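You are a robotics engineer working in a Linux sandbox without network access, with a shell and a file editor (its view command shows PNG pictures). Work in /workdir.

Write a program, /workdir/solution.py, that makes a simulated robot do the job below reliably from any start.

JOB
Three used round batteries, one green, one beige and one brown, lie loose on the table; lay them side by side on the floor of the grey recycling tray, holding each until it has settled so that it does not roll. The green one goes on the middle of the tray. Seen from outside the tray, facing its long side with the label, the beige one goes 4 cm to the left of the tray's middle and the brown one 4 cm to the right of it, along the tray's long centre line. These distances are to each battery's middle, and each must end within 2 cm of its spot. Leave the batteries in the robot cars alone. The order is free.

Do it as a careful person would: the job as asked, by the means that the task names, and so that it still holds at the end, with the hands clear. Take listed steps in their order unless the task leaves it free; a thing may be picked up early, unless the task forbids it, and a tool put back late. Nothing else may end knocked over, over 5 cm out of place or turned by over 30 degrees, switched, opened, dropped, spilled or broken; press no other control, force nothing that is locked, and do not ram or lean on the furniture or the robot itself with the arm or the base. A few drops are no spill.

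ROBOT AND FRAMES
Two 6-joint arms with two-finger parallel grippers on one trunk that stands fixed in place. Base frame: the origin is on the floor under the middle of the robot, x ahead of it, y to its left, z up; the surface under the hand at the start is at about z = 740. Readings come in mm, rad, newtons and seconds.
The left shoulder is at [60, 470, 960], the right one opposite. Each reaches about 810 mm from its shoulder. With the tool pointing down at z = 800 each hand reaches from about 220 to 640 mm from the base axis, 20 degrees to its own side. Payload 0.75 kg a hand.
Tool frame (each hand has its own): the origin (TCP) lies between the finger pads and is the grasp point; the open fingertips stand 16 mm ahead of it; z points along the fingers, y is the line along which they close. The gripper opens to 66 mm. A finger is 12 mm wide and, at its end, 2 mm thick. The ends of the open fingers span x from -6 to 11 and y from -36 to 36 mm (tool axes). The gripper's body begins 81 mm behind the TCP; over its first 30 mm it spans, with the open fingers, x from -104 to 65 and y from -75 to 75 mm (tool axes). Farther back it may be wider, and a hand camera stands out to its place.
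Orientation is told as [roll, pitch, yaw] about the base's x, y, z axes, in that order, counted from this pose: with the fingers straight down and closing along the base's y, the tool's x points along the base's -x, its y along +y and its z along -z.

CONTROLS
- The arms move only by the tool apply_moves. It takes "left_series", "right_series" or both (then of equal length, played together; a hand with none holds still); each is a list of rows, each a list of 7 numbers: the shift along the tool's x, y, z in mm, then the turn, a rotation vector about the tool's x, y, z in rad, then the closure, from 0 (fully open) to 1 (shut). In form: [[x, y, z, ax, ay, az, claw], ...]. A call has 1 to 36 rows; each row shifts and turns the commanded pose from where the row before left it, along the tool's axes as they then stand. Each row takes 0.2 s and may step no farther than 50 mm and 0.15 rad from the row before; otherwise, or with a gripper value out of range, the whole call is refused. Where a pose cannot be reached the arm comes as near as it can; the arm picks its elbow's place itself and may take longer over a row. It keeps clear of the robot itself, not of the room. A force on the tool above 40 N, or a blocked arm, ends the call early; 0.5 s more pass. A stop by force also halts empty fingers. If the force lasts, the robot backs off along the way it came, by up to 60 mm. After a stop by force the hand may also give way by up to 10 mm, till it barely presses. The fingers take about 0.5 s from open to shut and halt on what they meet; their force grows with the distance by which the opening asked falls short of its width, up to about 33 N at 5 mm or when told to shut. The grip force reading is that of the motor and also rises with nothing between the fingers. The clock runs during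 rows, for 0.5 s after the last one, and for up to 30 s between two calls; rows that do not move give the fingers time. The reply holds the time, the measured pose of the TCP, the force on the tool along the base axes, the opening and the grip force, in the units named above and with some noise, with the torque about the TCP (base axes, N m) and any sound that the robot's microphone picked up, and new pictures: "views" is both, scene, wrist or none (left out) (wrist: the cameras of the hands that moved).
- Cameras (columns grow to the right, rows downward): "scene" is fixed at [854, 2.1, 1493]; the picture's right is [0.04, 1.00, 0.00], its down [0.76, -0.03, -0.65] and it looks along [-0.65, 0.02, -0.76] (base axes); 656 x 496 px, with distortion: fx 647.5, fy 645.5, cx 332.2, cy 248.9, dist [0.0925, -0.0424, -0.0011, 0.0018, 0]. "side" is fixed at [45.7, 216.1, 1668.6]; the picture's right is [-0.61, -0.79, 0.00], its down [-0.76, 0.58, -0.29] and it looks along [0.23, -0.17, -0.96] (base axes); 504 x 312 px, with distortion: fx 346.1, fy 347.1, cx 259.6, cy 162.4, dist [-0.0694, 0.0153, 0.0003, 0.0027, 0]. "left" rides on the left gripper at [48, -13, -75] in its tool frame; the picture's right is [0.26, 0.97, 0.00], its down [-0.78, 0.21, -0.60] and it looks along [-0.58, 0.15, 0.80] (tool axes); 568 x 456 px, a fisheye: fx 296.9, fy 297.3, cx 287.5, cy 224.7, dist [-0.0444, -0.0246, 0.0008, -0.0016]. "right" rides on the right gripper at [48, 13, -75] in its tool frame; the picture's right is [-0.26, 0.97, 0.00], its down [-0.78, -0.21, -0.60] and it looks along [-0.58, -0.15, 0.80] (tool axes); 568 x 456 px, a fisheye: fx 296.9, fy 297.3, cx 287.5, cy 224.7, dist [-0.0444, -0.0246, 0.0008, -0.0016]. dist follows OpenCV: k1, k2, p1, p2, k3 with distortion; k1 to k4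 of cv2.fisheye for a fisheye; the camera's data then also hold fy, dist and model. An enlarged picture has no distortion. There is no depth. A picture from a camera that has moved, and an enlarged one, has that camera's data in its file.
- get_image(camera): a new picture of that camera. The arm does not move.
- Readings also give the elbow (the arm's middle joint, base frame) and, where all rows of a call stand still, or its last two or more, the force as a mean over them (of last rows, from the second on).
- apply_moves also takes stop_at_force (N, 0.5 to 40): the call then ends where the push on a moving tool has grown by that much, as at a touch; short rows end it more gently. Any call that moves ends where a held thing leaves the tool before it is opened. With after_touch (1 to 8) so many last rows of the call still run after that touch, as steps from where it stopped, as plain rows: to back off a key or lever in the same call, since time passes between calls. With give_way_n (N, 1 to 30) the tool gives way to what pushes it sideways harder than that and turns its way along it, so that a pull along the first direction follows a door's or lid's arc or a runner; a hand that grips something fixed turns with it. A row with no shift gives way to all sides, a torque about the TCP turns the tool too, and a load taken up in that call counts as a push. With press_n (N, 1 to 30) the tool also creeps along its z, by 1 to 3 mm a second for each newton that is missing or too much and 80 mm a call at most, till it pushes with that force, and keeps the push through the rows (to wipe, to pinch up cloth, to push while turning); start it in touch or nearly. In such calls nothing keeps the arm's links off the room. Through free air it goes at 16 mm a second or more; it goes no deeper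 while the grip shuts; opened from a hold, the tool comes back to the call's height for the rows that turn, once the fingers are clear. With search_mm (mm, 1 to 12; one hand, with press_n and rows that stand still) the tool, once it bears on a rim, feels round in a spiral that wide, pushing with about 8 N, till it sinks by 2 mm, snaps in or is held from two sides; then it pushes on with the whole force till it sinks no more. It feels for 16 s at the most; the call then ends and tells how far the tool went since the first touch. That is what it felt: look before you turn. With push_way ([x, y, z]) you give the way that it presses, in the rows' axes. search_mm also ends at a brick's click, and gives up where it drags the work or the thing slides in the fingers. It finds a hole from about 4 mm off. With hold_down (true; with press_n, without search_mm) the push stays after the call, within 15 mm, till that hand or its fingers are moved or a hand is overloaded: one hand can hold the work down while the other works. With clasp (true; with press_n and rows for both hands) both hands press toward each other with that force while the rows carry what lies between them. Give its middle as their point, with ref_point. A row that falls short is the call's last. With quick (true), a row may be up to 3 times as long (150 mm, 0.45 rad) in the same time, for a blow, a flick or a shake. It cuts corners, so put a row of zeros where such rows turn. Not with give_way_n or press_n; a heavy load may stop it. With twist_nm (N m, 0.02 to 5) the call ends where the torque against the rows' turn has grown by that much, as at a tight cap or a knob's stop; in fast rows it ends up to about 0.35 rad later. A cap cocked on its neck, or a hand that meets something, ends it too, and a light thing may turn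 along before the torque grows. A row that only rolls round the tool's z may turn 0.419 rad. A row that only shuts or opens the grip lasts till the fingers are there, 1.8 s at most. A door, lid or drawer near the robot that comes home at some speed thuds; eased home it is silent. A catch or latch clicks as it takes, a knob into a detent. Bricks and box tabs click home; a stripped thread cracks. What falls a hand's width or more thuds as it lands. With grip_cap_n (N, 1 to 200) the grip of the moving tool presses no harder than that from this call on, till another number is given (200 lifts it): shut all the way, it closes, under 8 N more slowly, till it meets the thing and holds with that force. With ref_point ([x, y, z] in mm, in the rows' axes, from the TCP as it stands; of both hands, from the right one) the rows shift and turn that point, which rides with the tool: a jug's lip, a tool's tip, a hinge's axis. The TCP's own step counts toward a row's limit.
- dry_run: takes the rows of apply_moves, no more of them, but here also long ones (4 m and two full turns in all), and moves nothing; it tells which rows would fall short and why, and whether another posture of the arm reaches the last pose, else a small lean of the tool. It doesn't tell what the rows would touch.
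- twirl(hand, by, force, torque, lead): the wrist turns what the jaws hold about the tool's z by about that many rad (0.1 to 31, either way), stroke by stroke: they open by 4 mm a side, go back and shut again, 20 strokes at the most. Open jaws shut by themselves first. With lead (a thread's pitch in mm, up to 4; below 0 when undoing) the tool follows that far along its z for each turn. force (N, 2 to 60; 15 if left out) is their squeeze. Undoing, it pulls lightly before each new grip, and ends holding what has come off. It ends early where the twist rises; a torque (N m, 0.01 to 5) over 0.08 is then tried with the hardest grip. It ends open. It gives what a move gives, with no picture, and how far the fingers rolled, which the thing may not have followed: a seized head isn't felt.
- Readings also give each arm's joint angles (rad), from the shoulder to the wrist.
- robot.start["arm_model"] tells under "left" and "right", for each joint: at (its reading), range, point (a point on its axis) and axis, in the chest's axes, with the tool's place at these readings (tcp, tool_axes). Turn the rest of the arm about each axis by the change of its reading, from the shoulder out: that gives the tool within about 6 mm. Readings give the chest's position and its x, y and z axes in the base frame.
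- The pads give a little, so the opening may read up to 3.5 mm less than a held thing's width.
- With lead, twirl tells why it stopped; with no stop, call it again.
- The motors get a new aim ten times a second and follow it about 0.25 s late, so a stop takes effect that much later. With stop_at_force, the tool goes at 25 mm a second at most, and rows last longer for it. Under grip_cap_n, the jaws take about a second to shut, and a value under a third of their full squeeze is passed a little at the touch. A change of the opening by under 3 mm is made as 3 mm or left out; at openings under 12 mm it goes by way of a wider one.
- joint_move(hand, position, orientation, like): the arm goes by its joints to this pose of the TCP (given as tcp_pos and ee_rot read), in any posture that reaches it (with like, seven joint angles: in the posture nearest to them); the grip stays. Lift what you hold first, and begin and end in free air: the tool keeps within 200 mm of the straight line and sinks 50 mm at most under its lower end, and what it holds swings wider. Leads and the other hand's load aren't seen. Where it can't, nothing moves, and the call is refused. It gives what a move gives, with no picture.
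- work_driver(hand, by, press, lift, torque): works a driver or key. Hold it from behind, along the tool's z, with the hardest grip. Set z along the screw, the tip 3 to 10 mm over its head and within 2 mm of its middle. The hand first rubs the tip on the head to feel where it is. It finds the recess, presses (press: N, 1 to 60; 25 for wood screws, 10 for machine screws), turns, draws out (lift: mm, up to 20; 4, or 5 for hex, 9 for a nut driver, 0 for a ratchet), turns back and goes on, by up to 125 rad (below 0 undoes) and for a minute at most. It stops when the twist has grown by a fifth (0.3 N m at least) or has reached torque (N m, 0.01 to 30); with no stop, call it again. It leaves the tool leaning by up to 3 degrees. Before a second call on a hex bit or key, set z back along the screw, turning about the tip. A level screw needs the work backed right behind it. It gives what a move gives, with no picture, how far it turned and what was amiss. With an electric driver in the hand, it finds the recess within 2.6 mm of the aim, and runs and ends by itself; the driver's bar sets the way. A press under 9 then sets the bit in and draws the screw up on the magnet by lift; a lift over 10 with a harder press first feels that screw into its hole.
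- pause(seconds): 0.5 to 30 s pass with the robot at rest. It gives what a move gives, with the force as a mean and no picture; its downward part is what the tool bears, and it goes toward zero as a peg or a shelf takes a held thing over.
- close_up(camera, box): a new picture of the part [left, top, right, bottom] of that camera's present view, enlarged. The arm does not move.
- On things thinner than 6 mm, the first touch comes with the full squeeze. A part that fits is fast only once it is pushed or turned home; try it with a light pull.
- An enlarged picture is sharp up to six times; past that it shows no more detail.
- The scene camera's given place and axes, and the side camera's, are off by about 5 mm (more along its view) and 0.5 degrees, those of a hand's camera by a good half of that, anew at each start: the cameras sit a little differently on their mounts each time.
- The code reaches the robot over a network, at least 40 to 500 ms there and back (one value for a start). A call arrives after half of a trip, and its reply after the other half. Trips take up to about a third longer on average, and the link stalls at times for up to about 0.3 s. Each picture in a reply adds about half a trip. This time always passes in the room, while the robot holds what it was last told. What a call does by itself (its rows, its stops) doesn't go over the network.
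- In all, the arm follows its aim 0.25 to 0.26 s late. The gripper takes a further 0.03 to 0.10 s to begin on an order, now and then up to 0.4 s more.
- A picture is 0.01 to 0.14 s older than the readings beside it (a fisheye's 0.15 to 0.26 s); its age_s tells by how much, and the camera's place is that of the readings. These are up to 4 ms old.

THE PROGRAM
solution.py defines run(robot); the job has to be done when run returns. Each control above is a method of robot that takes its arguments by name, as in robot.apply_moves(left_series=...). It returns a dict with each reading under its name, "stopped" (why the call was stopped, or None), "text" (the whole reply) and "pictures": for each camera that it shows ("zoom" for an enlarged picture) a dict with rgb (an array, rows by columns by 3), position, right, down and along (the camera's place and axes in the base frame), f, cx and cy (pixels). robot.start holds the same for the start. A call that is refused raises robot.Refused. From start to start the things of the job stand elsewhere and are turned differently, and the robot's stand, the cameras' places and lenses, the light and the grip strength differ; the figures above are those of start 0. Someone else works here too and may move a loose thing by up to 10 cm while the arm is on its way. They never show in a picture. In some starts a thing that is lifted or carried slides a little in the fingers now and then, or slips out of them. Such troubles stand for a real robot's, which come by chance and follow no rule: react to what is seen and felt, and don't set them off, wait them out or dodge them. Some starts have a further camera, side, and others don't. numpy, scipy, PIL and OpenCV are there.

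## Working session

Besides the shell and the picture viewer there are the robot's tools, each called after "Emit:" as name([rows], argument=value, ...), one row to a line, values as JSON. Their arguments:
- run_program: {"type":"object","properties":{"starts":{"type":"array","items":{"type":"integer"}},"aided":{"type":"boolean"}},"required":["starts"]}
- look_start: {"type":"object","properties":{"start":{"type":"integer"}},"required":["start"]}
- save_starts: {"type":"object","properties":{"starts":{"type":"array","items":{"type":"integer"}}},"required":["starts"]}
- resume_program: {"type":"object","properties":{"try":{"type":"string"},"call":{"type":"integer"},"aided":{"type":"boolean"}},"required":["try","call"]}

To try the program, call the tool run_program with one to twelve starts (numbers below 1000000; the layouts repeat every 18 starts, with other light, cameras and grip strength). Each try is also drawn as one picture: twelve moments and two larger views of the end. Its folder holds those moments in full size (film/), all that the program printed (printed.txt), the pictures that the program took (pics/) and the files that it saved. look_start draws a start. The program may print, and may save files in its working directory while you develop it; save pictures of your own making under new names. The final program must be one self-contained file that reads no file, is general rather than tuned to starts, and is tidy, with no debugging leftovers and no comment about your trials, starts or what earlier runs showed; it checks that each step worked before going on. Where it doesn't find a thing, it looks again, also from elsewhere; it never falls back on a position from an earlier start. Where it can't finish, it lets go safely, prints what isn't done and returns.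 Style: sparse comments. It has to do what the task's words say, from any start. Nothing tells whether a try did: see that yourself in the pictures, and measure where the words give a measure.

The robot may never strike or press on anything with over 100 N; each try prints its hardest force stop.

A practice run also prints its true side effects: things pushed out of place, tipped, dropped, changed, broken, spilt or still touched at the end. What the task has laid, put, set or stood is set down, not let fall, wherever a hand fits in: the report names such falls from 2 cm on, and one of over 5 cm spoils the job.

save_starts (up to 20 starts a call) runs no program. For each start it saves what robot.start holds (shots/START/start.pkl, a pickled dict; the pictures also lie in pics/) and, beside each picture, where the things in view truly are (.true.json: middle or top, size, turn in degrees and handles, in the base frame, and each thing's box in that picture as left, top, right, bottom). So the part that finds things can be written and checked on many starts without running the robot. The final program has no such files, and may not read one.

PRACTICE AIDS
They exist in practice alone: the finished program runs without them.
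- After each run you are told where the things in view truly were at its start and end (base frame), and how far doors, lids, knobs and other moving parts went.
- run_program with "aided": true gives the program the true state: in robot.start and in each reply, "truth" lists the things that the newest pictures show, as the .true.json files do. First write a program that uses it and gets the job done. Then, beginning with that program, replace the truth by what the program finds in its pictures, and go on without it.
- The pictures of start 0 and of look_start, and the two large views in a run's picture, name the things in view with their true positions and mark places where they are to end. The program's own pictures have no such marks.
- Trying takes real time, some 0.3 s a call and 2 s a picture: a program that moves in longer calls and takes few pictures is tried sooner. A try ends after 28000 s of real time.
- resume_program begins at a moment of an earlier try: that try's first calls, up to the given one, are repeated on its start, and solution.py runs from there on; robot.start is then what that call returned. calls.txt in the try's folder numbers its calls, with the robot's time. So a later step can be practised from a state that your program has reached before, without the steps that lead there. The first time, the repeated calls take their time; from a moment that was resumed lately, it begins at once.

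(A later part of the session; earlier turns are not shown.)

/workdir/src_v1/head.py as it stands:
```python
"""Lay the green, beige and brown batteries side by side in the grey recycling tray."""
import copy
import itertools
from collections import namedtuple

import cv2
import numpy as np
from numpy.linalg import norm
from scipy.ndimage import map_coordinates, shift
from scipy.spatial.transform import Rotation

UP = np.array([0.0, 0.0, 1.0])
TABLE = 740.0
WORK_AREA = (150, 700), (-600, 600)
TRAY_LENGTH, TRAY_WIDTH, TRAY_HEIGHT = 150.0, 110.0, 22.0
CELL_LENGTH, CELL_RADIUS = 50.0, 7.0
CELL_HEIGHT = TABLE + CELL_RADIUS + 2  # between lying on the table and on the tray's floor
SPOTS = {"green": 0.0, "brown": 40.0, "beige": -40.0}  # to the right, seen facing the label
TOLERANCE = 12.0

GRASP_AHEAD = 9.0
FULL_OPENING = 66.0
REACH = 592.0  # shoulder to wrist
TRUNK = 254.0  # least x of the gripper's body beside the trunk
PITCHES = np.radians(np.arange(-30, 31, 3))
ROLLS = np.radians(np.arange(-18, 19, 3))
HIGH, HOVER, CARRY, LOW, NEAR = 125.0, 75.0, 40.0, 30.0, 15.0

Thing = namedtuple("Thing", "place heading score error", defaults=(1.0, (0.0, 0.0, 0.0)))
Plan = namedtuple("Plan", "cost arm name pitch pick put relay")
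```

```bash
cd /workdir && cut -c1-250 runs/014_start10/debug.txt | head -60; echo; cut -c1-250 runs/014_start13/debug.txt
```

```text
[11] survey {'tray': '[273.   70.1] 3d s0.93', 'green': '[ 298.5 -135.7] 88d s0.86', 'brown': '[252.3 -63.9] 89d s0.69', 'beige': '[319.7 337.6] 89d s0.91'} set()
[11] vote None 0.00 [[0.0, 0.0], [0.0, 0.0]] [272.8  70.1] 3d s0.94
[11] vote None 0.00 [[-0.06, 1.83], [0.0, 0.0]] [270.1  67.9] 3d s0.93
[24] vote left -1.00 [[0.53, 23.32], [0.0, 0.0]] [266.1  70.2] 1d s0.86
[24] PLAN ('beige', 'left', np.float64(0.1), 0, array([ 0., -0.]), -91, array([ 0., -0.]), -87, None)
[27]   #3 at [321.5 336.2 825.1] err [ 1.8 -1.4  1.1] gap 66 sag 0.0 {'beige': '[321.8 338.9] 88d s0.93 off[-2.7  0.2]'} 
[27]   #4 at [321.5 336.2 825.1] err [ 1.8 -1.4  1.1] gap 66 sag 0.0 {'beige': '[321.9 338.9] 88d s0.92 off[-2.7  0.3]'} 
[32]   #5 at [322.8 338.7 779.3] err [ 1.  -0.2  0.3] gap 36 sag 0.0 {'beige': '[320.8 337.6] 87d s0.95 off[ 1.1 -2. ]'} 
[32]   #6 at [322.8 338.7 779.3] err [ 1.  -0.2  0.3] gap 36 sag 0.0 {'beige': '[320.8 337.6] 88d s0.95 off[ 1.1 -2. ]'} 
[46]   touch [320.3 337.3 747.1] gap 35.8 10 63.3/7 61.2/7 59.5/6 56.9/7 56.1/11
[51]   eased [318.7 338.1 747.6] 4 56.1/4 56.2/-0 56.6/-2
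[51]   #7 at [318.7 338.1 747.6] err [0. 0. 0.] gap 36 sag -1.5 {'beige': '[320.3 335.8] 88d s0.87 off[2.2 1.6]'} 
[54]   shut [317.6 338.2 747.5] gap 13.2
[60]   #8 tray [272.  69.] 178d s0.76 [ 0.7 -1.9 -1.9]
[62]   #9 tray [272.3  68.4] 178d s0.77 [ 0.5 -1.1 -0.9]
[75]   touch [312.1  68.2 751.3] gap 12.9 9 65.4/5 62.7/5 60.7/6 60.3/8 60.3/11
[89]   eased [309.7  71.6 751.9] 10 60.4/-1 60.5/-2 60.9/-3
[100]   #10 tray [272.5  67.5] 180d s0.85 [ 0.3 -0.6 -2.8]
[100]   #10 at [313.   66.6 836.5] err [ 0.7 -0.7 -1. ] gap 66 sag -1.5 {'beige': '[314.3  70.7] 89d s0.97 off[-4.1  1.2]'} {'beige'}
[100]   #11 tray [272.4  67.5] 180d s0.85 [ 0.2 -0.5 -2.7]
[100]   #11 at [313.   66.6 836.5] err [ 0.7 -0.7 -1. ] gap 66 sag -1.5 {'beige': '[314.   70.9] 89d s0.93 off[-4.3  0.9]'} {'beige'}
[106] survey {'tray': '[272.4  67.5] 180d s0.85', 'green': '[ 298.5 -135.7] 88d s0.86', 'brown': '[252.3 -63.9] 89d s0.69', 'beige': '[314.   70.9] 89d s0.93'} {'beige'}
[106] PLAN ('green', 'right', np.float64(0.7), -9, array([ 9. , -0.3]), 88, array([9. , 0.1]), 90, None)
[112]   #14 at [ 300.9 -140.9  824.8] err [2.5 1.8 1.4] gap 66 sag 0.0 {'green': '[ 297.2 -132.2] 86d s0.91 off[-8.5 -4.2]'} {'beige'}
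[112]   #15 at [ 300.9 -140.9  824.8] err [2.5 1.8 1.4] gap 66 sag 0.0 {'green': '[ 297.  -132.3] 86d s0.90 off[-8.3 -4.4]'} {'beige'}
[116]   #16 at [ 298.1 -131.1  779. ] err [1.  1.3 0. ] gap 36 sag 0.0 {} {'beige'}
[116]   #17 at [ 298.1 -131.1  779. ] err [1.  1.3 0. ] gap 36 sag 0.0 {} {'beige'}
[121]   #18 at [ 296.6 -140.5  822.1] err [ 0.  -1.1 -1.3] gap 66 sag 0.0 {'green': '[ 197.7 -162.4] 53d s0.87 off[ 77.5 -65.2]'} {'beige'}
[121]   #19 at [ 296.6 -140.5  822.1] err [ 0.  -1.1 -1.3] gap 66 sag 0.0 {'green': '[ 197.8 -162.4] 53d s0.89 off[ 77.5 -65.1]', 'brown': '[254.8 -51.9] 88d s0.32 off[-87.  -44.9]'} {'beige'}
[121] PRINT Setback: the green battery needs another approach
[126] survey {'tray': '[272.4  67.5] 180d s0.85', 'green': '[ 197.8 -162.4] 53d s0.89', 'brown': '[252.3 -63.9] 89d s0.69', 'beige': '[314.   70.9] 89d s0.93'} {'beige'}
[126] PLAN ('brown', 'left', np.float64(6.2), -6, array([-5.9,  6.1]), -91, array([-6.1, 11.9]), -89, None)
[134]   #22 at [257.9 -59.2 822.4] err [ 0.9  0.2 -1.1] gap 66 sag 0.0 {'brown': '[250.4 -71.7] 88d s0.96 off[12.8 -7. ]'} {'beige'}
[134]   #23 at [257.9 -59.2 822.4] err [ 0.9  0.2 -1.1] gap 66 sag 0.0 {'brown': '[250.4 -71.9] 88d s0.96 off[13. -7.]'} {'beige'}
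[138]   #24 at [250.4 -71.1 774.3] err [-0.   0.8 -4.7] gap 36 sag 0.0 {'brown': '[249.6 -71.8] 88d s0.99 off[ 0.7 -0.7]'} {'beige'}
[138]   #25 at [250.4 -71.1 774.3] err [-0.   0.8 -4.7] gap 36 sag 0.0 {'brown': '[249.6 -72. ] 88d s0.99 off[ 0.9 -0.7]'} {'beige'}
[149]   touch [249.2 -70.1 751. ] gap 35.8 7 65.1/5 62.9/5 60.6/5 59.9/7 59.8/9
[170]   eased [245.5 -64.4 751.5] 16 60.0/-6 60.2/-6 60.4/-7
[170]   #26 at [245.5 -64.4 751.5] err [0. 0. 0.] gap 36 sag -0.7 {'brown': '[249.  -73.1] 88d s0.82 off[8.6 3.9]'} {'beige'}
[182]   touch [248.8 -73.8 751.1] gap 35.6 8 63.7/4 63.4/5 59.5/5 59.5/6 59.9/9
[198]   eased [247.5 -71.3 751.8] 13 60.3/-3 60.4/-3 60.7/-4
[198]   #27 at [247.5 -71.3 751.8] err [0. 0. 0.] gap 36 sag -0.2 {'brown': '[249.4 -72.3] 88d s0.87 off[0.9 2. ]'} {'beige'}
[201]   shut [247.2 -70.8 753. ] gap 12.9
[206]   #28 tray [267.9  69.2] 178d s0.64 [ 1.2  1.  -3.3]
[218]   touch [227.8  70.3 755.1] gap 12.9 8 69.0/5 67.3/5 65.4/6 64.3/7 63.9/10
[237]   eased [224.6  76.6 757.2] 14 64.4/-9 64.4/-10 66.0/-10
[246]   #29 tray [268.8  71.4] 180d s0.79 [ 1.6  0.1 -5.2]
[246]   #29 at [239.   79.7 837. ] err [ 1.9 -0.1 -0.3] gap 66 sag -0.2 {'brown': '[226.2  79. ] 91d s0.95 off[  0.5 -12.8]', 'beige': '[312.7  74.9] 88d s0.36 off[ 2.  73.8]'} {'beige', 'brown'}
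[246]   #30 tray [270.8  71.2] 180d s0.81 [ 2.1 -0.3 -4.1]
[246]   #30 at [239.   79.7 837. ] err [ 1.9 -0.1 -0.3] gap 66 sag -0.2 {'brown': '[227.  79.] 90d s0.95 off[  0.8 -12. ]', 'beige': '[314.   74.7] 88d s0.40 off[ 2.7 75.1]'} {'beige', 'brown'}
[253] survey {'tray': '[270.8  71.2] 180d s0.81', 'green': '[ 197.8 -162.4] 53d s0.89', 'beige': '[314.   74.7] 88d s0.40', 'brown': '[227.  79.] 90d s0.95'} {'beige', 'brown'}
[253] CANNOT right [array([ 215.7, -153. ,  819.2]), array([ 197.8, -162.4,  741. ]), array([ 197.8, -162.4,  789. ]), array([ 282., -156.,  789.]), array([ 282., -156.,  745.])]
[253] PLAN None
[253] FORGET green [ 197.8 -162.4] 53d s0.89
[253] survey {'tray': '[270.8  71.2] 180d s0.81', 'beige': '[314.   74.7] 88d s0.40', 'brown': '[227.  79.] 90d s0.95', 'green': '[ 200.5 -172. ] 53d s0.76'} {'beige', 'brown'}
[253] CANNOT right [array([ 216.6, -161.2,  819.6]), array([ 200.5, -172. ,  741. ]), array([ 200.5, -172. ,  789. ]), array([ 282., -168.,  789.]), array([ 282., -168.,  745.])]
[253] PLAN None
[253] FORGET green [ 200.5 -172. ] 53d s0.76
[253] survey {'tray': '[270.8  71.2] 180d s0.81', 'beige': '[314.   74.7] 88d s0.40', 'brown': '[227.  79.] 90d s0.95'} {'beige', 'brown'}
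[253] PLAN None

[11] survey {'tray': '[382.5  79.4] -51d s0.87', 'green': '[ 431.5 -152. ] 90d s0.93', 'brown': '[506.7 -24.8] 88d s0.89', 'beige': '[339.9 259. ] 96d s0.81'} set()
[11] vote None -0.36 [[0.25, 5.19], [0.0, 0.0]] [380.1  67.5] -51d s0.88
[11] vote None 0.00 [[0.0, 0.0], [0.0, 0.79]] [382.5  79.4] -51d s0.89
[26] vote right -1.00 [[0.0, 0.0], [-0.08, 23.95]] [379.6  68.1] -53d s0.89
[26] PLAN ('beige', 'left', np.float64(0.3), 0, array([ 0., -0.]), -84, array([ 0., -0.]), 39, None)
[30]   #3 at [342.5 257.7 825.2] err [ 2.6 -1.3  1.2] gap 66 sag 0.0 {'beige': '[340.3 271.5] 91d s0.94 off[-13.8  -2. ]'} 
[30]   #4 at [342.5 257.7 825.2] err [ 2.6 -1.3  1.2] gap 66 sag 0.0 {'beige': '[340.  271.7] 90d s0.98 off[-14.   -2.4]'} 
[34]   #5 at [341.1 271.  779.2] err [ 1.1 -0.7  0.2] gap 36 sag 0.0 {} 
[34]   #6 at [341.1 271.  779.2] err [ 1.1 -0.7  0.2] gap 36 sag 0.0 {} 
[39]   #7 at [342.2 271.2 824. ] err [ 2.2 -0.5  0. ] gap 66 sag 0.0 {} 
[39]   #8 at [342.2 271.2 824. ] err [ 2.2 -0.5  0. ] gap 66 sag 0.0 {} 
[43]   #9 at [341.9 270.  874.1] err [ 1.9 -1.7  0.1] gap 66 sag 0.0 {} 
[43]   #10 at [341.9 270.  874.1] err [ 1.9 -1.7  0.1] gap 66 sag 0.0 {} 
[43] FORGET beige [340.  271.7] 90d s0.98
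[43] PRINT Setback: the beige battery is not where it was seen
[48] survey {'tray': '[382.5  79.4] 129d s0.87', 'green': '[ 431.5 -152. ] 90d s0.93', 'brown': '[506.7 -24.8] 88d s0.89', 'beige': '[260.5 227.3] 85d s0.83'} set()
[48] PLAN ('beige', 'left', np.float64(0.7), 0, array([0.3, 3. ]), -95, array([ 0., -0.]), 39, None)
[53]   #13 at [264.8 225.1 825.2] err [ 2.  -2.   1.3] gap 66 sag 0.0 {'beige': '[260.7 226.1] 86d s0.91 off[-0.7 -4.2]'} 
[53]   #14 at [264.8 225.1 825.2] err [ 2.  -2.   1.3] gap 66 sag 0.0 {'beige': '[260.6 226.3] 86d s0.91 off[-0.8 -4.3]'} 
[58]   #15 at [261.1 225.5 779.6] err [ 0.5 -0.8  0.6] gap 30 sag 0.0 {'beige': '[261.1 225.2] 86d s0.93 off[0.2 0.1]'} 
[58]   #16 at [261.1 225.5 779.6] err [ 0.5 -0.8  0.6] gap 30 sag 0.0 {'beige': '[261. 225.] 86d s0.91 off[ 0.5 -0. ]'} 
[73]   touch [261.2 225.8 748.5] gap 29.5 10 62.8/6 60.6/6 59.0/6 57.6/9 57.5/16
[84]   eased [258.3 228.7 749. ] 8 57.6/-5 57.8/-6 58.0/-7
[84]   #17 at [258.3 228.7 749. ] err [0. 0. 0.] gap 30 sag -1.2 {'beige': '[262. 222.] 84d s0.54 off[6.2 4.3]'} 
[86]   shut [258.4 228.7 749.2] gap 13.0
[95]   #18 tray [389.9  74.4] 130d s0.84 [-1.5 -1.3  0. ]
[97]   #19 tray [389.2  74.5] 130d s0.82 [-1.2 -1.2  0.6]
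[108]   touch [413.7  44.1 752.7] gap 13.0 7 67.2/5 65.6/5 63.1/5 61.8/6 61.7/9
[131]   eased [409.3  48.7 753.4] 16 62.2/-6 62.2/-6 62.4/-7
[141]   #20 tray [390.4  75.5] 130d s0.86 [-0.4 -1.6  0.8]
[141]   #20 at [413.5  46.1 836.7] err [ 0.6 -0.2 -1. ] gap 66 sag -1.2 {'beige': '[414.7  52.4] -140d s0.94 off[4.9 4. ]'} {'beige'}
[141]   #21 tray [390.1  75.2] 130d s0.87 [-0.6 -1.5  0.7]
[141]   #21 at [413.5  46.1 836.7] err [ 0.6 -0.2 -1. ] gap 66 sag -1.2 {'beige': '[414.4  52. ] -140d s0.94 off[4.6 3.9]'} {'beige'}
[149] survey {'tray': '[390.1  75.2] 130d s0.87', 'green': '[ 431.5 -152. ] 90d s0.93', 'brown': '[506.7 -24.8] 88d s0.89', 'beige': '[414.4  52. ] -140d s0.94'} {'beige'}
[149] PLAN ('green', 'right', np.float64(4.7), -21, array([21.,  0.]), 90, array([ 15.6, -14.3]), 39, None)
[156]   #24 at [ 433.2 -167.3  821.1] err [1.8 0.8 0.1] gap 66 sag 0.0 {'green': '[ 439.5 -139.7] 88d s0.86 off[-27.7   5.1]'} {'beige'}
[156]   #25 at [ 433.2 -167.3  821.1] err [1.8 0.8 0.1] gap 66 sag 0.0 {'green': '[ 439.4 -139.6] 88d s0.86 off[-27.8   5. ]'} {'beige'}
[160]   #26 at [ 441.6 -139.4  778.9] err [ 2.3  0.2 -0.1] gap 36 sag 0.0 {'green': '[ 439.2 -143.2] 88d s0.88 off[ 3.9 -2.3]'} {'beige'}
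[160]   #27 at [ 441.6 -139.4  778.9] err [ 2.3  0.2 -0.1] gap 36 sag 0.0 {'green': '[ 439.1 -143.5] 88d s0.88 off[ 4.1 -2.3]'} {'beige'}
[170]   touch [ 438.5 -145.3  755.6] gap 37.0 6 69.2/6 66.4/6 64.2/7 64.2/9 64.0/13
[188]   eased [ 435.8 -148.   756.2] 14 64.3/-6 64.4/-7 64.7/-8
[188]   #28 at [ 435.8 -148.   756.2] err [0. 0. 0.] gap 36 sag 5.2 {'green': '[ 439.3 -147.5] 86d s0.81 off[-0.7  3.4]'} {'beige'}
[191]   shut [ 435.9 -148.1  756.7] gap 13.0
[197]   #29 tray [379.8  69. ] 129d s0.78 [-1.1 -2.3  0.3]
[199]   #30 tray [379.5  69.2] 128d s0.79 [-0.8 -2.   0.4]
[210]   touch [378.4  68.8 760.6] gap 13.0 7 72.7/5 70.2/5 68.8/7 68.8/7 69.0/9
[242]   eased [374.3  60.4 761.6] 23 69.5/-8 69.6/-8 70.1/-9
[251]   #31 tray [379.7  66.1] 129d s0.83 [-2.1 -2.6  0.5]
[251]   #31 at [363.4  52.9 838.8] err [-1.1 -0.5 -1.3] gap 66 sag 5.2 {'green': '[373.   57.6] -141d s0.87 off[10.4 -2.3]', 'beige': '[407.5  43.9] -141d s0.97 off[ 28.5 -34.8]'} {'beige', 'green'}
[251]   #32 tray [379.6  66.2] 129d s0.83 [-2.1 -2.6  0.9]
[251]   #32 at [363.4  52.9 838.8] err [-1.1 -0.5 -1.3] gap 66 sag 5.2 {'green': '[372.9  57.7] -142d s0.87 off[10.4 -2.1]', 'beige': '[407.7  44.2] -141d s0.96 off[ 29.  -34.6]'} {'beige', 'green'}
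[259] survey {'tray': '[379.6  66.2] 129d s0.83', 'brown': '[506.7 -24.8] 88d s0.89', 'beige': '[407.7  44.2] -141d s0.96', 'green': '[372.9  57.7] -142d s0.87'} {'beige', 'green'}
[259] PLAN ('brown', 'right', np.float64(6.6), -24, array([23.8, -6.5]), 89, array([ 17.2, -17. ]), 38, None)
[266]   #35 at [500.4 -45.3 817.6] err [-1.4 -2.4 -2.3] gap 66 sag 0.0 {'brown': '[514.6 -12.5] 88d s0.96 off[-33.3  13.3]'} {'beige', 'green'}
[266]   #36 at [500.4 -45.3 817.6] err [-1.4 -2.4 -2.3] gap 66 sag 0.0 {'brown': '[514.6 -12.6] 89d s0.96 off[-33.1  13.4]'} {'beige', 'green'}
[271]   #37 at [513.4 -14.2 777. ] err [-1.1 -1.6 -2. ] gap 36 sag 0.0 {'brown': '[515.9 -13.5] 88d s0.89 off[-0.8  2.4]'} {'beige', 'green'}
[271]   #38 at [513.4 -14.2 777. ] err [-1.1 -1.6 -2. ] gap 36 sag 0.0 {'brown': '[515.9 -13.6] 88d s0.88 off[-0.7  2.4]'} {'beige', 'green'}
[278]   touch [516.1 -13.6 761.2] gap 36.2 4 70.0/6 69.2/7 69.2/7 69.2/10
[302]   eased [513.4 -17.4 761.8] 18 69.4/-5 69.6/-5 69.9/-6
[302]   #39 at [513.4 -17.4 761.8] err [0. 0. 0.] gap 36 sag 9.1 {'brown': '[513.5 -23.4] 87d s0.99 off[6.1 0.5]'} {'beige', 'green'}
[304]   shut [513.9 -17.3 762.8] gap 12.7
[310]   #40 tray [380.9  63.2] 129d s0.79 [-2.9 -3.9  2.8]
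[326]   touch [356.8  96.9 762.8] gap 12.6 11 70.8/8 71.0/6 70.8/7 70.6/8 70.8/9
[358]   eased [354.8  89.2 763.5] 23 71.3/-8 71.2/-7 71.6/-8
[368]   #41 tray [380.4  62.7] 129d s0.81 [-1.7 -3.1  6.4]
[368]   #41 at [333.1  74.7 839.5] err [-1.3 -2.5 -2.1] gap 66 sag 9.1 {'green': '[374.8  54.1] -143d s0.89 off[ 20.9 -41.6]', 'brown': '[352.8  86.7] -142d s0.96 off[22.9 -2.8]', 'beige': '[410.1  40.2] -141d s0.96 off[ 38.3 -75.1]'} {'beige', 'gree
[368]   #42 tray [380.5  62.7] 129d s0.81 [-1.8 -3.1  6.4]
[368]   #42 at [333.1  74.7 839.5] err [-1.3 -2.5 -2.1] gap 66 sag 9.1 {'green': '[374.8  54.1] -143d s0.89 off[ 20.8 -41.5]', 'brown': '[352.9  86.7] -142d s0.96 off[23.  -2.8]', 'beige': '[410.   40.3] -141d s0.95 off[ 38.2 -75.1]'} {'beige', 'gree
[375] survey {'tray': '[380.5  62.7] 129d s0.81', 'beige': '[410.   40.3] -141d s0.95', 'green': '[374.8  54.1] -143d s0.89', 'brown': '[352.9  86.7] -142d s0.96'} {'beige', 'green', 'brown'}
[375] PRINT All three batteries are laid.
```

View /workdir/runs/014_start10/film.png

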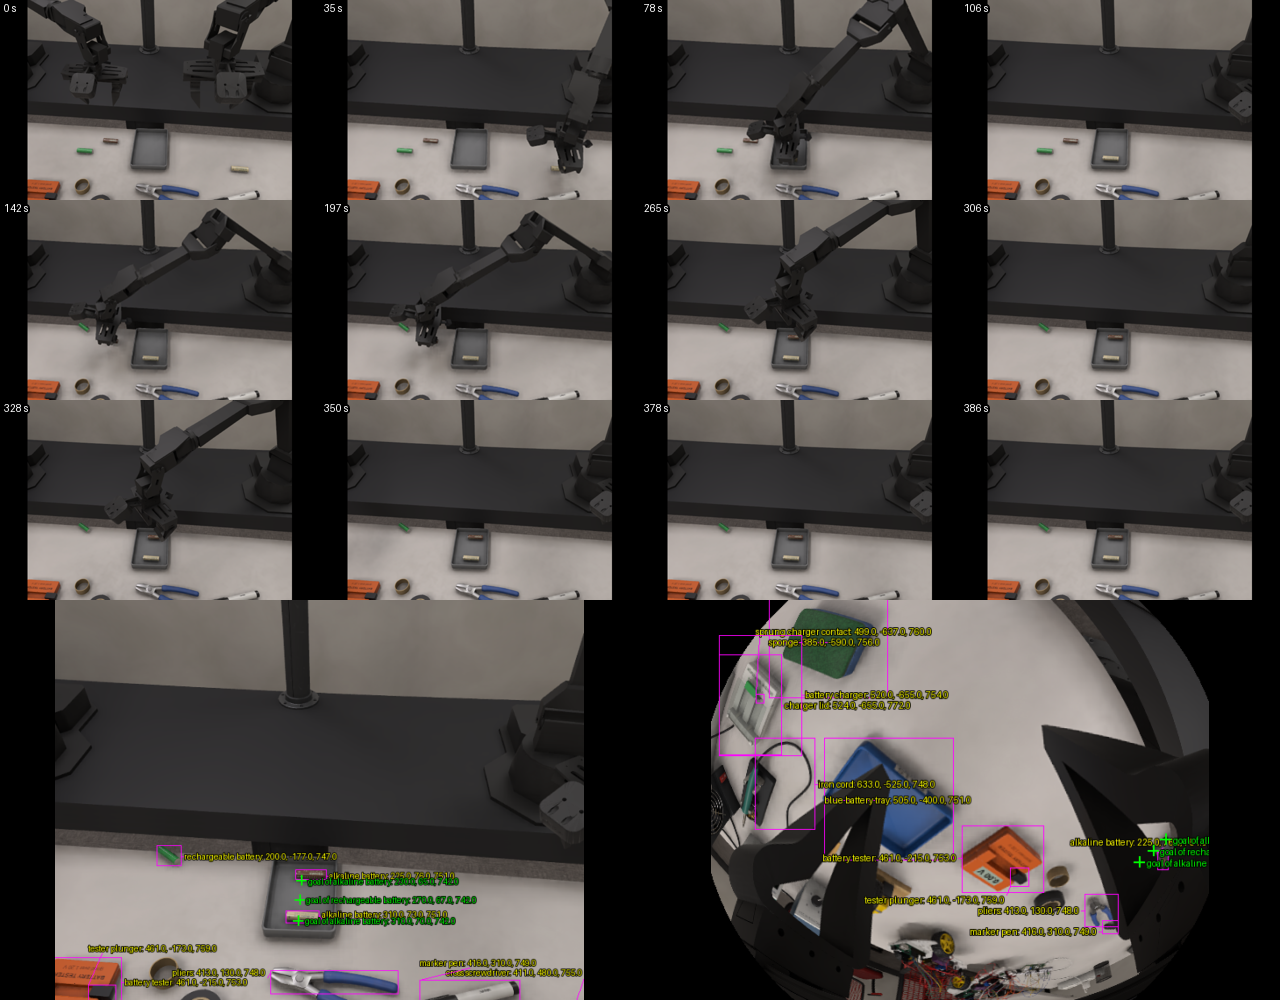

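```bash
cd /workdir && cat src/head.py src/motion.py
```

```text
"""Lay the green, beige and brown batteries side by side in the grey recycling tray."""
import copy
import functools
import itertools
from collections import namedtuple

import cv2
import numpy as np
from numpy.linalg import norm
from scipy.ndimage import map_coordinates, shift
from scipy.spatial.transform import Rotation

UP = np.array([0.0, 0.0, 1.0])
TABLE = 740.0
WORK_AREA = (150, 700), (-600, 600)
TRAY_LENGTH, TRAY_WIDTH, TRAY_HEIGHT = 150.0, 110.0, 22.0
CELL_LENGTH, CELL_RADIUS = 50.0, 7.0
CELL_HEIGHT = TABLE + CELL_RADIUS + 2  # between lying on the table and on the tray's floor
SPOTS = {"green": 0.0, "brown": 40.0, "beige": -40.0}  # to the right, seen facing the label
NAMES = ("tray", *SPOTS)
TOLERANCE = 12.0

GRASP_AHEAD = 9.0
FULL_OPENING = 66.0
REACH = 592.0  # shoulder to wrist
TRUNK = 254.0  # least x of the gripper's body beside the trunk
PITCHES = np.radians(np.arange(-30, 31, 3))
ROLLS = np.radians(np.arange(-21, 22, 3))
HIGH, HOVER, CARRY, LOW, NEAR = 125.0, 75.0, 40.0, 30.0, 15.0

Thing = namedtuple("Thing", "place heading score error", defaults=(1.0, (0.0, 0.0, 0.0)))
Plan = namedtuple("Plan", "cost arm name pitch pick put relay")
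# ---------------------------------------------------------------- arms

def unit(angle):
    return np.array([np.cos(angle), np.sin(angle), 0.0])


def wrap(angle, period=2 * np.pi):
    return (angle + period / 2) % period - period / 2


def turn(vector):
    return cv2.Rodrigues(np.asarray(vector, float))[0]


def turn_vector(matrix):
    return Rotation.from_matrix(matrix).as_rotvec()


def hand_axes(heading, pitch=0.0, roll=0.0):
    """Tool axes for a battery along `heading`, tipped about the closing line and about the battery."""
    return turn(UP * heading) @ turn([roll, 0, 0]) @ turn([0, pitch, 0]) @ np.diag([-1.0, 1, -1])


def split_axes(axes):
    """The lean (a level rotation vector) and the heading that make up these tool axes."""
    way = np.cross(-UP, axes[:, 2])
    lean = way * np.arctan2(norm(way), -axes[2, 2]) / max(norm(way), 1e-9)
    ahead = turn(-lean) @ -axes[:, 0]
    return lean, np.arctan2(ahead[1], ahead[0])


class Setback(Exception):
    """A step did not work out; the job looks again and carries on."""


class Arm:
    """One arm. Its poses are those of the grasp point, where a held battery's middle lies."""

    JOINTS = [0, 1, 3, 4, 5, 6]

    def __init__(self, robot, side):
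        self.robot, self.side = robot, side
        self.sign = 1 if side == "left" else -1
        model = robot.start["arm_model"][side]
        chest = np.array(robot.start["chest position"], float)
        self.zero, self.points, self.pins = (np.array(model[key], float)[self.JOINTS] for key in ("at", "point", "axis"))
        self.points += chest
        self.pins /= norm(self.pins, axis=1, keepdims=True)
        self.tool = Rotation.from_matrix(np.array(model["tool_axes"]).T).as_matrix()
        self.tip = chest + model["tcp"] + GRASP_AHEAD * self.tool[:, 2]
        self.shoulder = self.points[1]
        self.forearm = norm(self.tip - self.points[4])
        self.read(robot.start)
        self.command = self.aim = (self.place, self.axes)
        self.opening = FULL_OPENING
        self.sag = 0.0
        self.in_step = False

    def read(self, reply):
        self.axes = Rotation.from_euler("xyz", reply[self.side + "_ee_rot"]).as_matrix() @ hand_axes(0)
        self.place = reply[self.side + "_tcp_pos"] + GRASP_AHEAD * self.axes[:, 2]
        self.gap = reply[self.side + "_finger_gap"]
        self.push = reply.get(self.side + "_mean force", reply[self.side + "_force"])[2]
        self.joints = np.array(reply[self.side + "_joint angles"])[self.JOINTS]
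        if reply["stopped"]:
            self.command = self.aim = (self.place, self.axes)
            self.in_step = False
            raise Setback(f"the {self.side} arm was stopped: {reply['stopped']}")

    def forward(self, joints):
        spin, offset, points, pins = np.eye(3), np.zeros(3), [], []
        for point, pin, angle in zip(self.points, self.pins, joints - self.zero):
            points.append(spin @ point + offset)
            pins.append(spin @ pin)
            step = turn(pins[-1] * angle)
            spin, offset = step @ spin, step @ (offset - points[-1]) + points[-1]
        place = spin @ self.tip + offset
        return place, spin @ self.tool, np.vstack([np.cross(pins, place - points).T, np.transpose(pins)])

    def inverse(self, place, axes, joints):
        for _ in range(60):
            at, at_axes, jacobian = self.forward(joints)
            miss = np.r_[place - at, turn_vector(axes @ at_axes.T)]
            if norm(miss[:3]) < 0.02 and norm(miss[3:]) < 1e-4:
                return joints
            step = np.linalg.lstsq(jacobian, miss, rcond=None)[0]
            joints = joints + step * min(1, 0.3 / abs(step).max())
        raise Setback(f"a pose is out of the {self.side} arm's reach")

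    def dead_band(self, place):
        """How far each joint's command has to lead it, against friction and weight, to turn it down and up."""
        lever = norm((place - self.shoulder)[:2])
        return np.array([[-2.5, -0.083 * lever, -17, -2.5, -4, -4], [2.5, -2, 1, 2.5, 5, 4]]) / 1000

    def bearing(self, place):
        return np.arctan2(*(place - self.shoulder)[1::-1])

    def stretch(self, place, axes):
        return norm(place - self.forearm * axes[:, 2] - self.shoulder)

    def wrist_turn(self, place, axes):
        return wrap(split_axes(axes)[1] - self.bearing(place))

    def strains(self, place, heading, margin=0.0):
        """The cost of holding a battery that lies here, for each pitch, way round and roll."""
        pitch, yaw, roll = np.meshgrid(PITCHES, [heading, heading + np.pi], ROLLS, indexing="ij")
        ahead, aside = -np.sin(pitch), np.sin(roll) * np.cos(pitch)
        pointing = np.stack([ahead * np.cos(yaw) - aside * np.sin(yaw), ahead * np.sin(yaw) + aside * np.cos(yaw),
                             -np.cos(roll) * np.cos(pitch)], axis=-1)
        reach = REACH - norm(place - self.forearm * pointing - self.shoulder, axis=-1)
        trunk = place[0] - 150 * pointing[..., 0] - TRUNK
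        wrist = abs(wrap(yaw - self.bearing(place)))
        cost = ((roll / 0.11) ** 2 + (pitch / 0.28) ** 2 + (wrist / 2.2) ** 4
                + (np.maximum(47 - reach, 0) / 18) ** 2 + (np.maximum(20 - trunk, 0) / 12) ** 2)
        return np.where((np.minimum(reach, trunk) >= margin) & (wrist < 2.7), cost, np.inf)

    def holds(self, thing, margin=0.0, stay=False):
        """For each pitch, the least cost of holding a battery that lies so, and the heading and roll for it."""
        costs = self.strains(thing.place, thing.heading, margin)
        if stay:
            costs[:, int(unit(thing.heading) @ self.aim[1][:, 0] < 0)] += 3
        flips, rolls = np.divmod(costs.reshape(len(PITCHES), -1).argmin(axis=1), len(ROLLS))
        return costs.min(axis=(1, 2)), thing.heading + np.pi * flips, ROLLS[rolls]

    def above(self, place, axes, height):
        """A pose over a place: first straight up, then back along the fingers, and within reach."""
        place = place + (min(height, LOW) + self.sag) * UP - max(height - LOW, 0) * axes[:, 2]
        return place - max(self.stretch(place, axes) - REACH, 0) * unit(self.bearing(place)), axes

    def line(self, start, end, shares):
        """Poses along a straight line, turning the way that the wrist allows."""
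        leans = [split_axes(axes)[0] for _, axes in (start, end)]
        headings = [self.bearing(place) + self.wrist_turn(place, axes) for place, axes in (start, end)]
        return [(start[0] + s * (end[0] - start[0]),
                 turn(leans[0] + s * (leans[1] - leans[0])) @ hand_axes(headings[0] + s * (headings[1] - headings[0])))
                for s in shares]

    def rows(self, poses, longest=48.0, widest=0.145):
        rows, (place, axes) = [], self.command
        tcp = place - GRASP_AHEAD * axes[:, 2]
        for place, new_axes in poses:
            new_tcp = place - GRASP_AHEAD * new_axes[:, 2]
            slide, spin = axes.T @ (new_tcp - tcp), turn_vector(axes.T @ new_axes)
            parts = int(max(norm(slide) / longest, norm(spin) / widest)) + 1
            for part in range(parts):
                step = np.r_[turn(-spin * part / parts) @ slide / parts, spin / parts, 1 - self.opening / FULL_OPENING]
                rows.append(step.tolist())
            tcp, axes = new_tcp, new_axes
        return rows

    def can_follow(self, poses):
        path = [pose for leg in zip([self.command] + poses, poses) for pose in self.line(*leg, (0.33, 0.67, 1))]
        reply = self.robot.dry_run(**{self.side + "_series": self.rows(path, np.inf, np.inf)})
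        return "short" not in reply["text"]

    def play(self, poses):
        rows = self.rows(poses)
        for first in range(0, len(rows), 36):
            self.read(self.robot.apply_moves(**{self.side + "_series": rows[first:first + 36]}))
        self.command = poses[-1]

    def synchronise(self):
        """Rows are steps from the commanded pose, which is unknown at the start and after a stop."""
        pose = (self.place, self.axes)
        self.read(self.robot.joint_move(
            hand=self.side, position=(self.place - GRASP_AHEAD * self.axes[:, 2]).tolist(),
            orientation=Rotation.from_matrix(self.axes @ hand_axes(0)).as_euler("xyz").tolist(),
            like=np.insert(self.joints, 2, 0).tolist()))
        self.command = self.aim = pose
        self.in_step = True

    def move(self, place, axes=None, step=30.0, start=None):
        """Go straight to a pose, leading each joint through its dead band."""
        end = (np.array(place, float), self.aim[1] if axes is None else axes)
        start = start or (self.place, self.axes)
        swing = abs(self.wrist_turn(*end) + self.bearing(end[0]) - self.wrist_turn(*start) - self.bearing(start[0]))
        count = int(max(norm(end[0] - start[0]) / step, swing / 0.12, norm(turn_vector(end[1] @ start[1].T)) / 0.1)) + 1
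        shares = np.arange(1, count + 1) / count
        if count > 2:
            shares = np.r_[0.4 / count, shares[:-1], 1 - 0.3 / count, 1]
        joints = self.inverse(*start, self.joints)
        lead = self.inverse(*self.command, joints) - joints
        poses = []
        for pose in self.line(start, end, shares):
            ahead = self.inverse(*pose, joints)
            lead = np.clip(lead + 12 * (ahead - joints), *self.dead_band(pose[0]))
            joints = ahead
            poses.append(self.forward(joints + lead)[:2])
        self.play(poses + poses[-1:] * 2)
        self.aim = end

    def rise(self, height):
        missing = CELL_HEIGHT + self.sag + height - self.place[2]
        if missing > 5:
            self.move(*self.above(self.place - self.sag * UP, self.aim[1], missing), step=12)

    def park(self):
        home = np.array([330.0, self.sign * 430, TABLE + 190])
        if norm(self.place - home) > 20:
            self.rise(HOVER)
            self.opening = FULL_OPENING
            self.move(home, hand_axes(-self.sign * 1.0), step=40)
        self.sag = 0.0

    def holding(self):
        return self.opening == 0 and self.gap > 4

    def grip(self, opening, wait=3):
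        self.opening = opening
        self.play([self.command] * wait)

    def feel_down(self):
        """Sink in small steps till the hand meets a surface and stays there."""
        pushes, stalls = [self.push], 0
        while stalls == 0 or (self.push < min(pushes[-4:]) + 3.5 and stalls < 7):
            if self.aim[0][2] < CELL_HEIGHT - 30:
                raise Setback("the hand met no surface")
            height = self.place[2]
            self.move(self.aim[0] - 2 * UP, start=self.aim)
            stalls = stalls + 1 if height - self.place[2] < 1 else 0
            pushes += [self.push] * (stalls == 0)

    def ease_off(self):
        """Draw the command up till the hand just stirs, so that moving fingers drag nothing along."""
        height = self.place[2]
        for _ in range(24):
            self.play([(self.command[0] + 1.5 * UP, self.command[1])] * 3)
            if self.place[2] > height + 0.5:
                break
        self.aim = (self.place, self.aim[1])

    def note_surface(self):
        """With the fingertips on a surface, learn how far the hand hangs below its reading."""
        tips = self.place[2] + 7 * self.axes[2, 2] - abs(self.axes[2, :2]) @ [6, self.gap / 2 + 3]
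        self.sag = tips + CELL_RADIUS - CELL_HEIGHT
```

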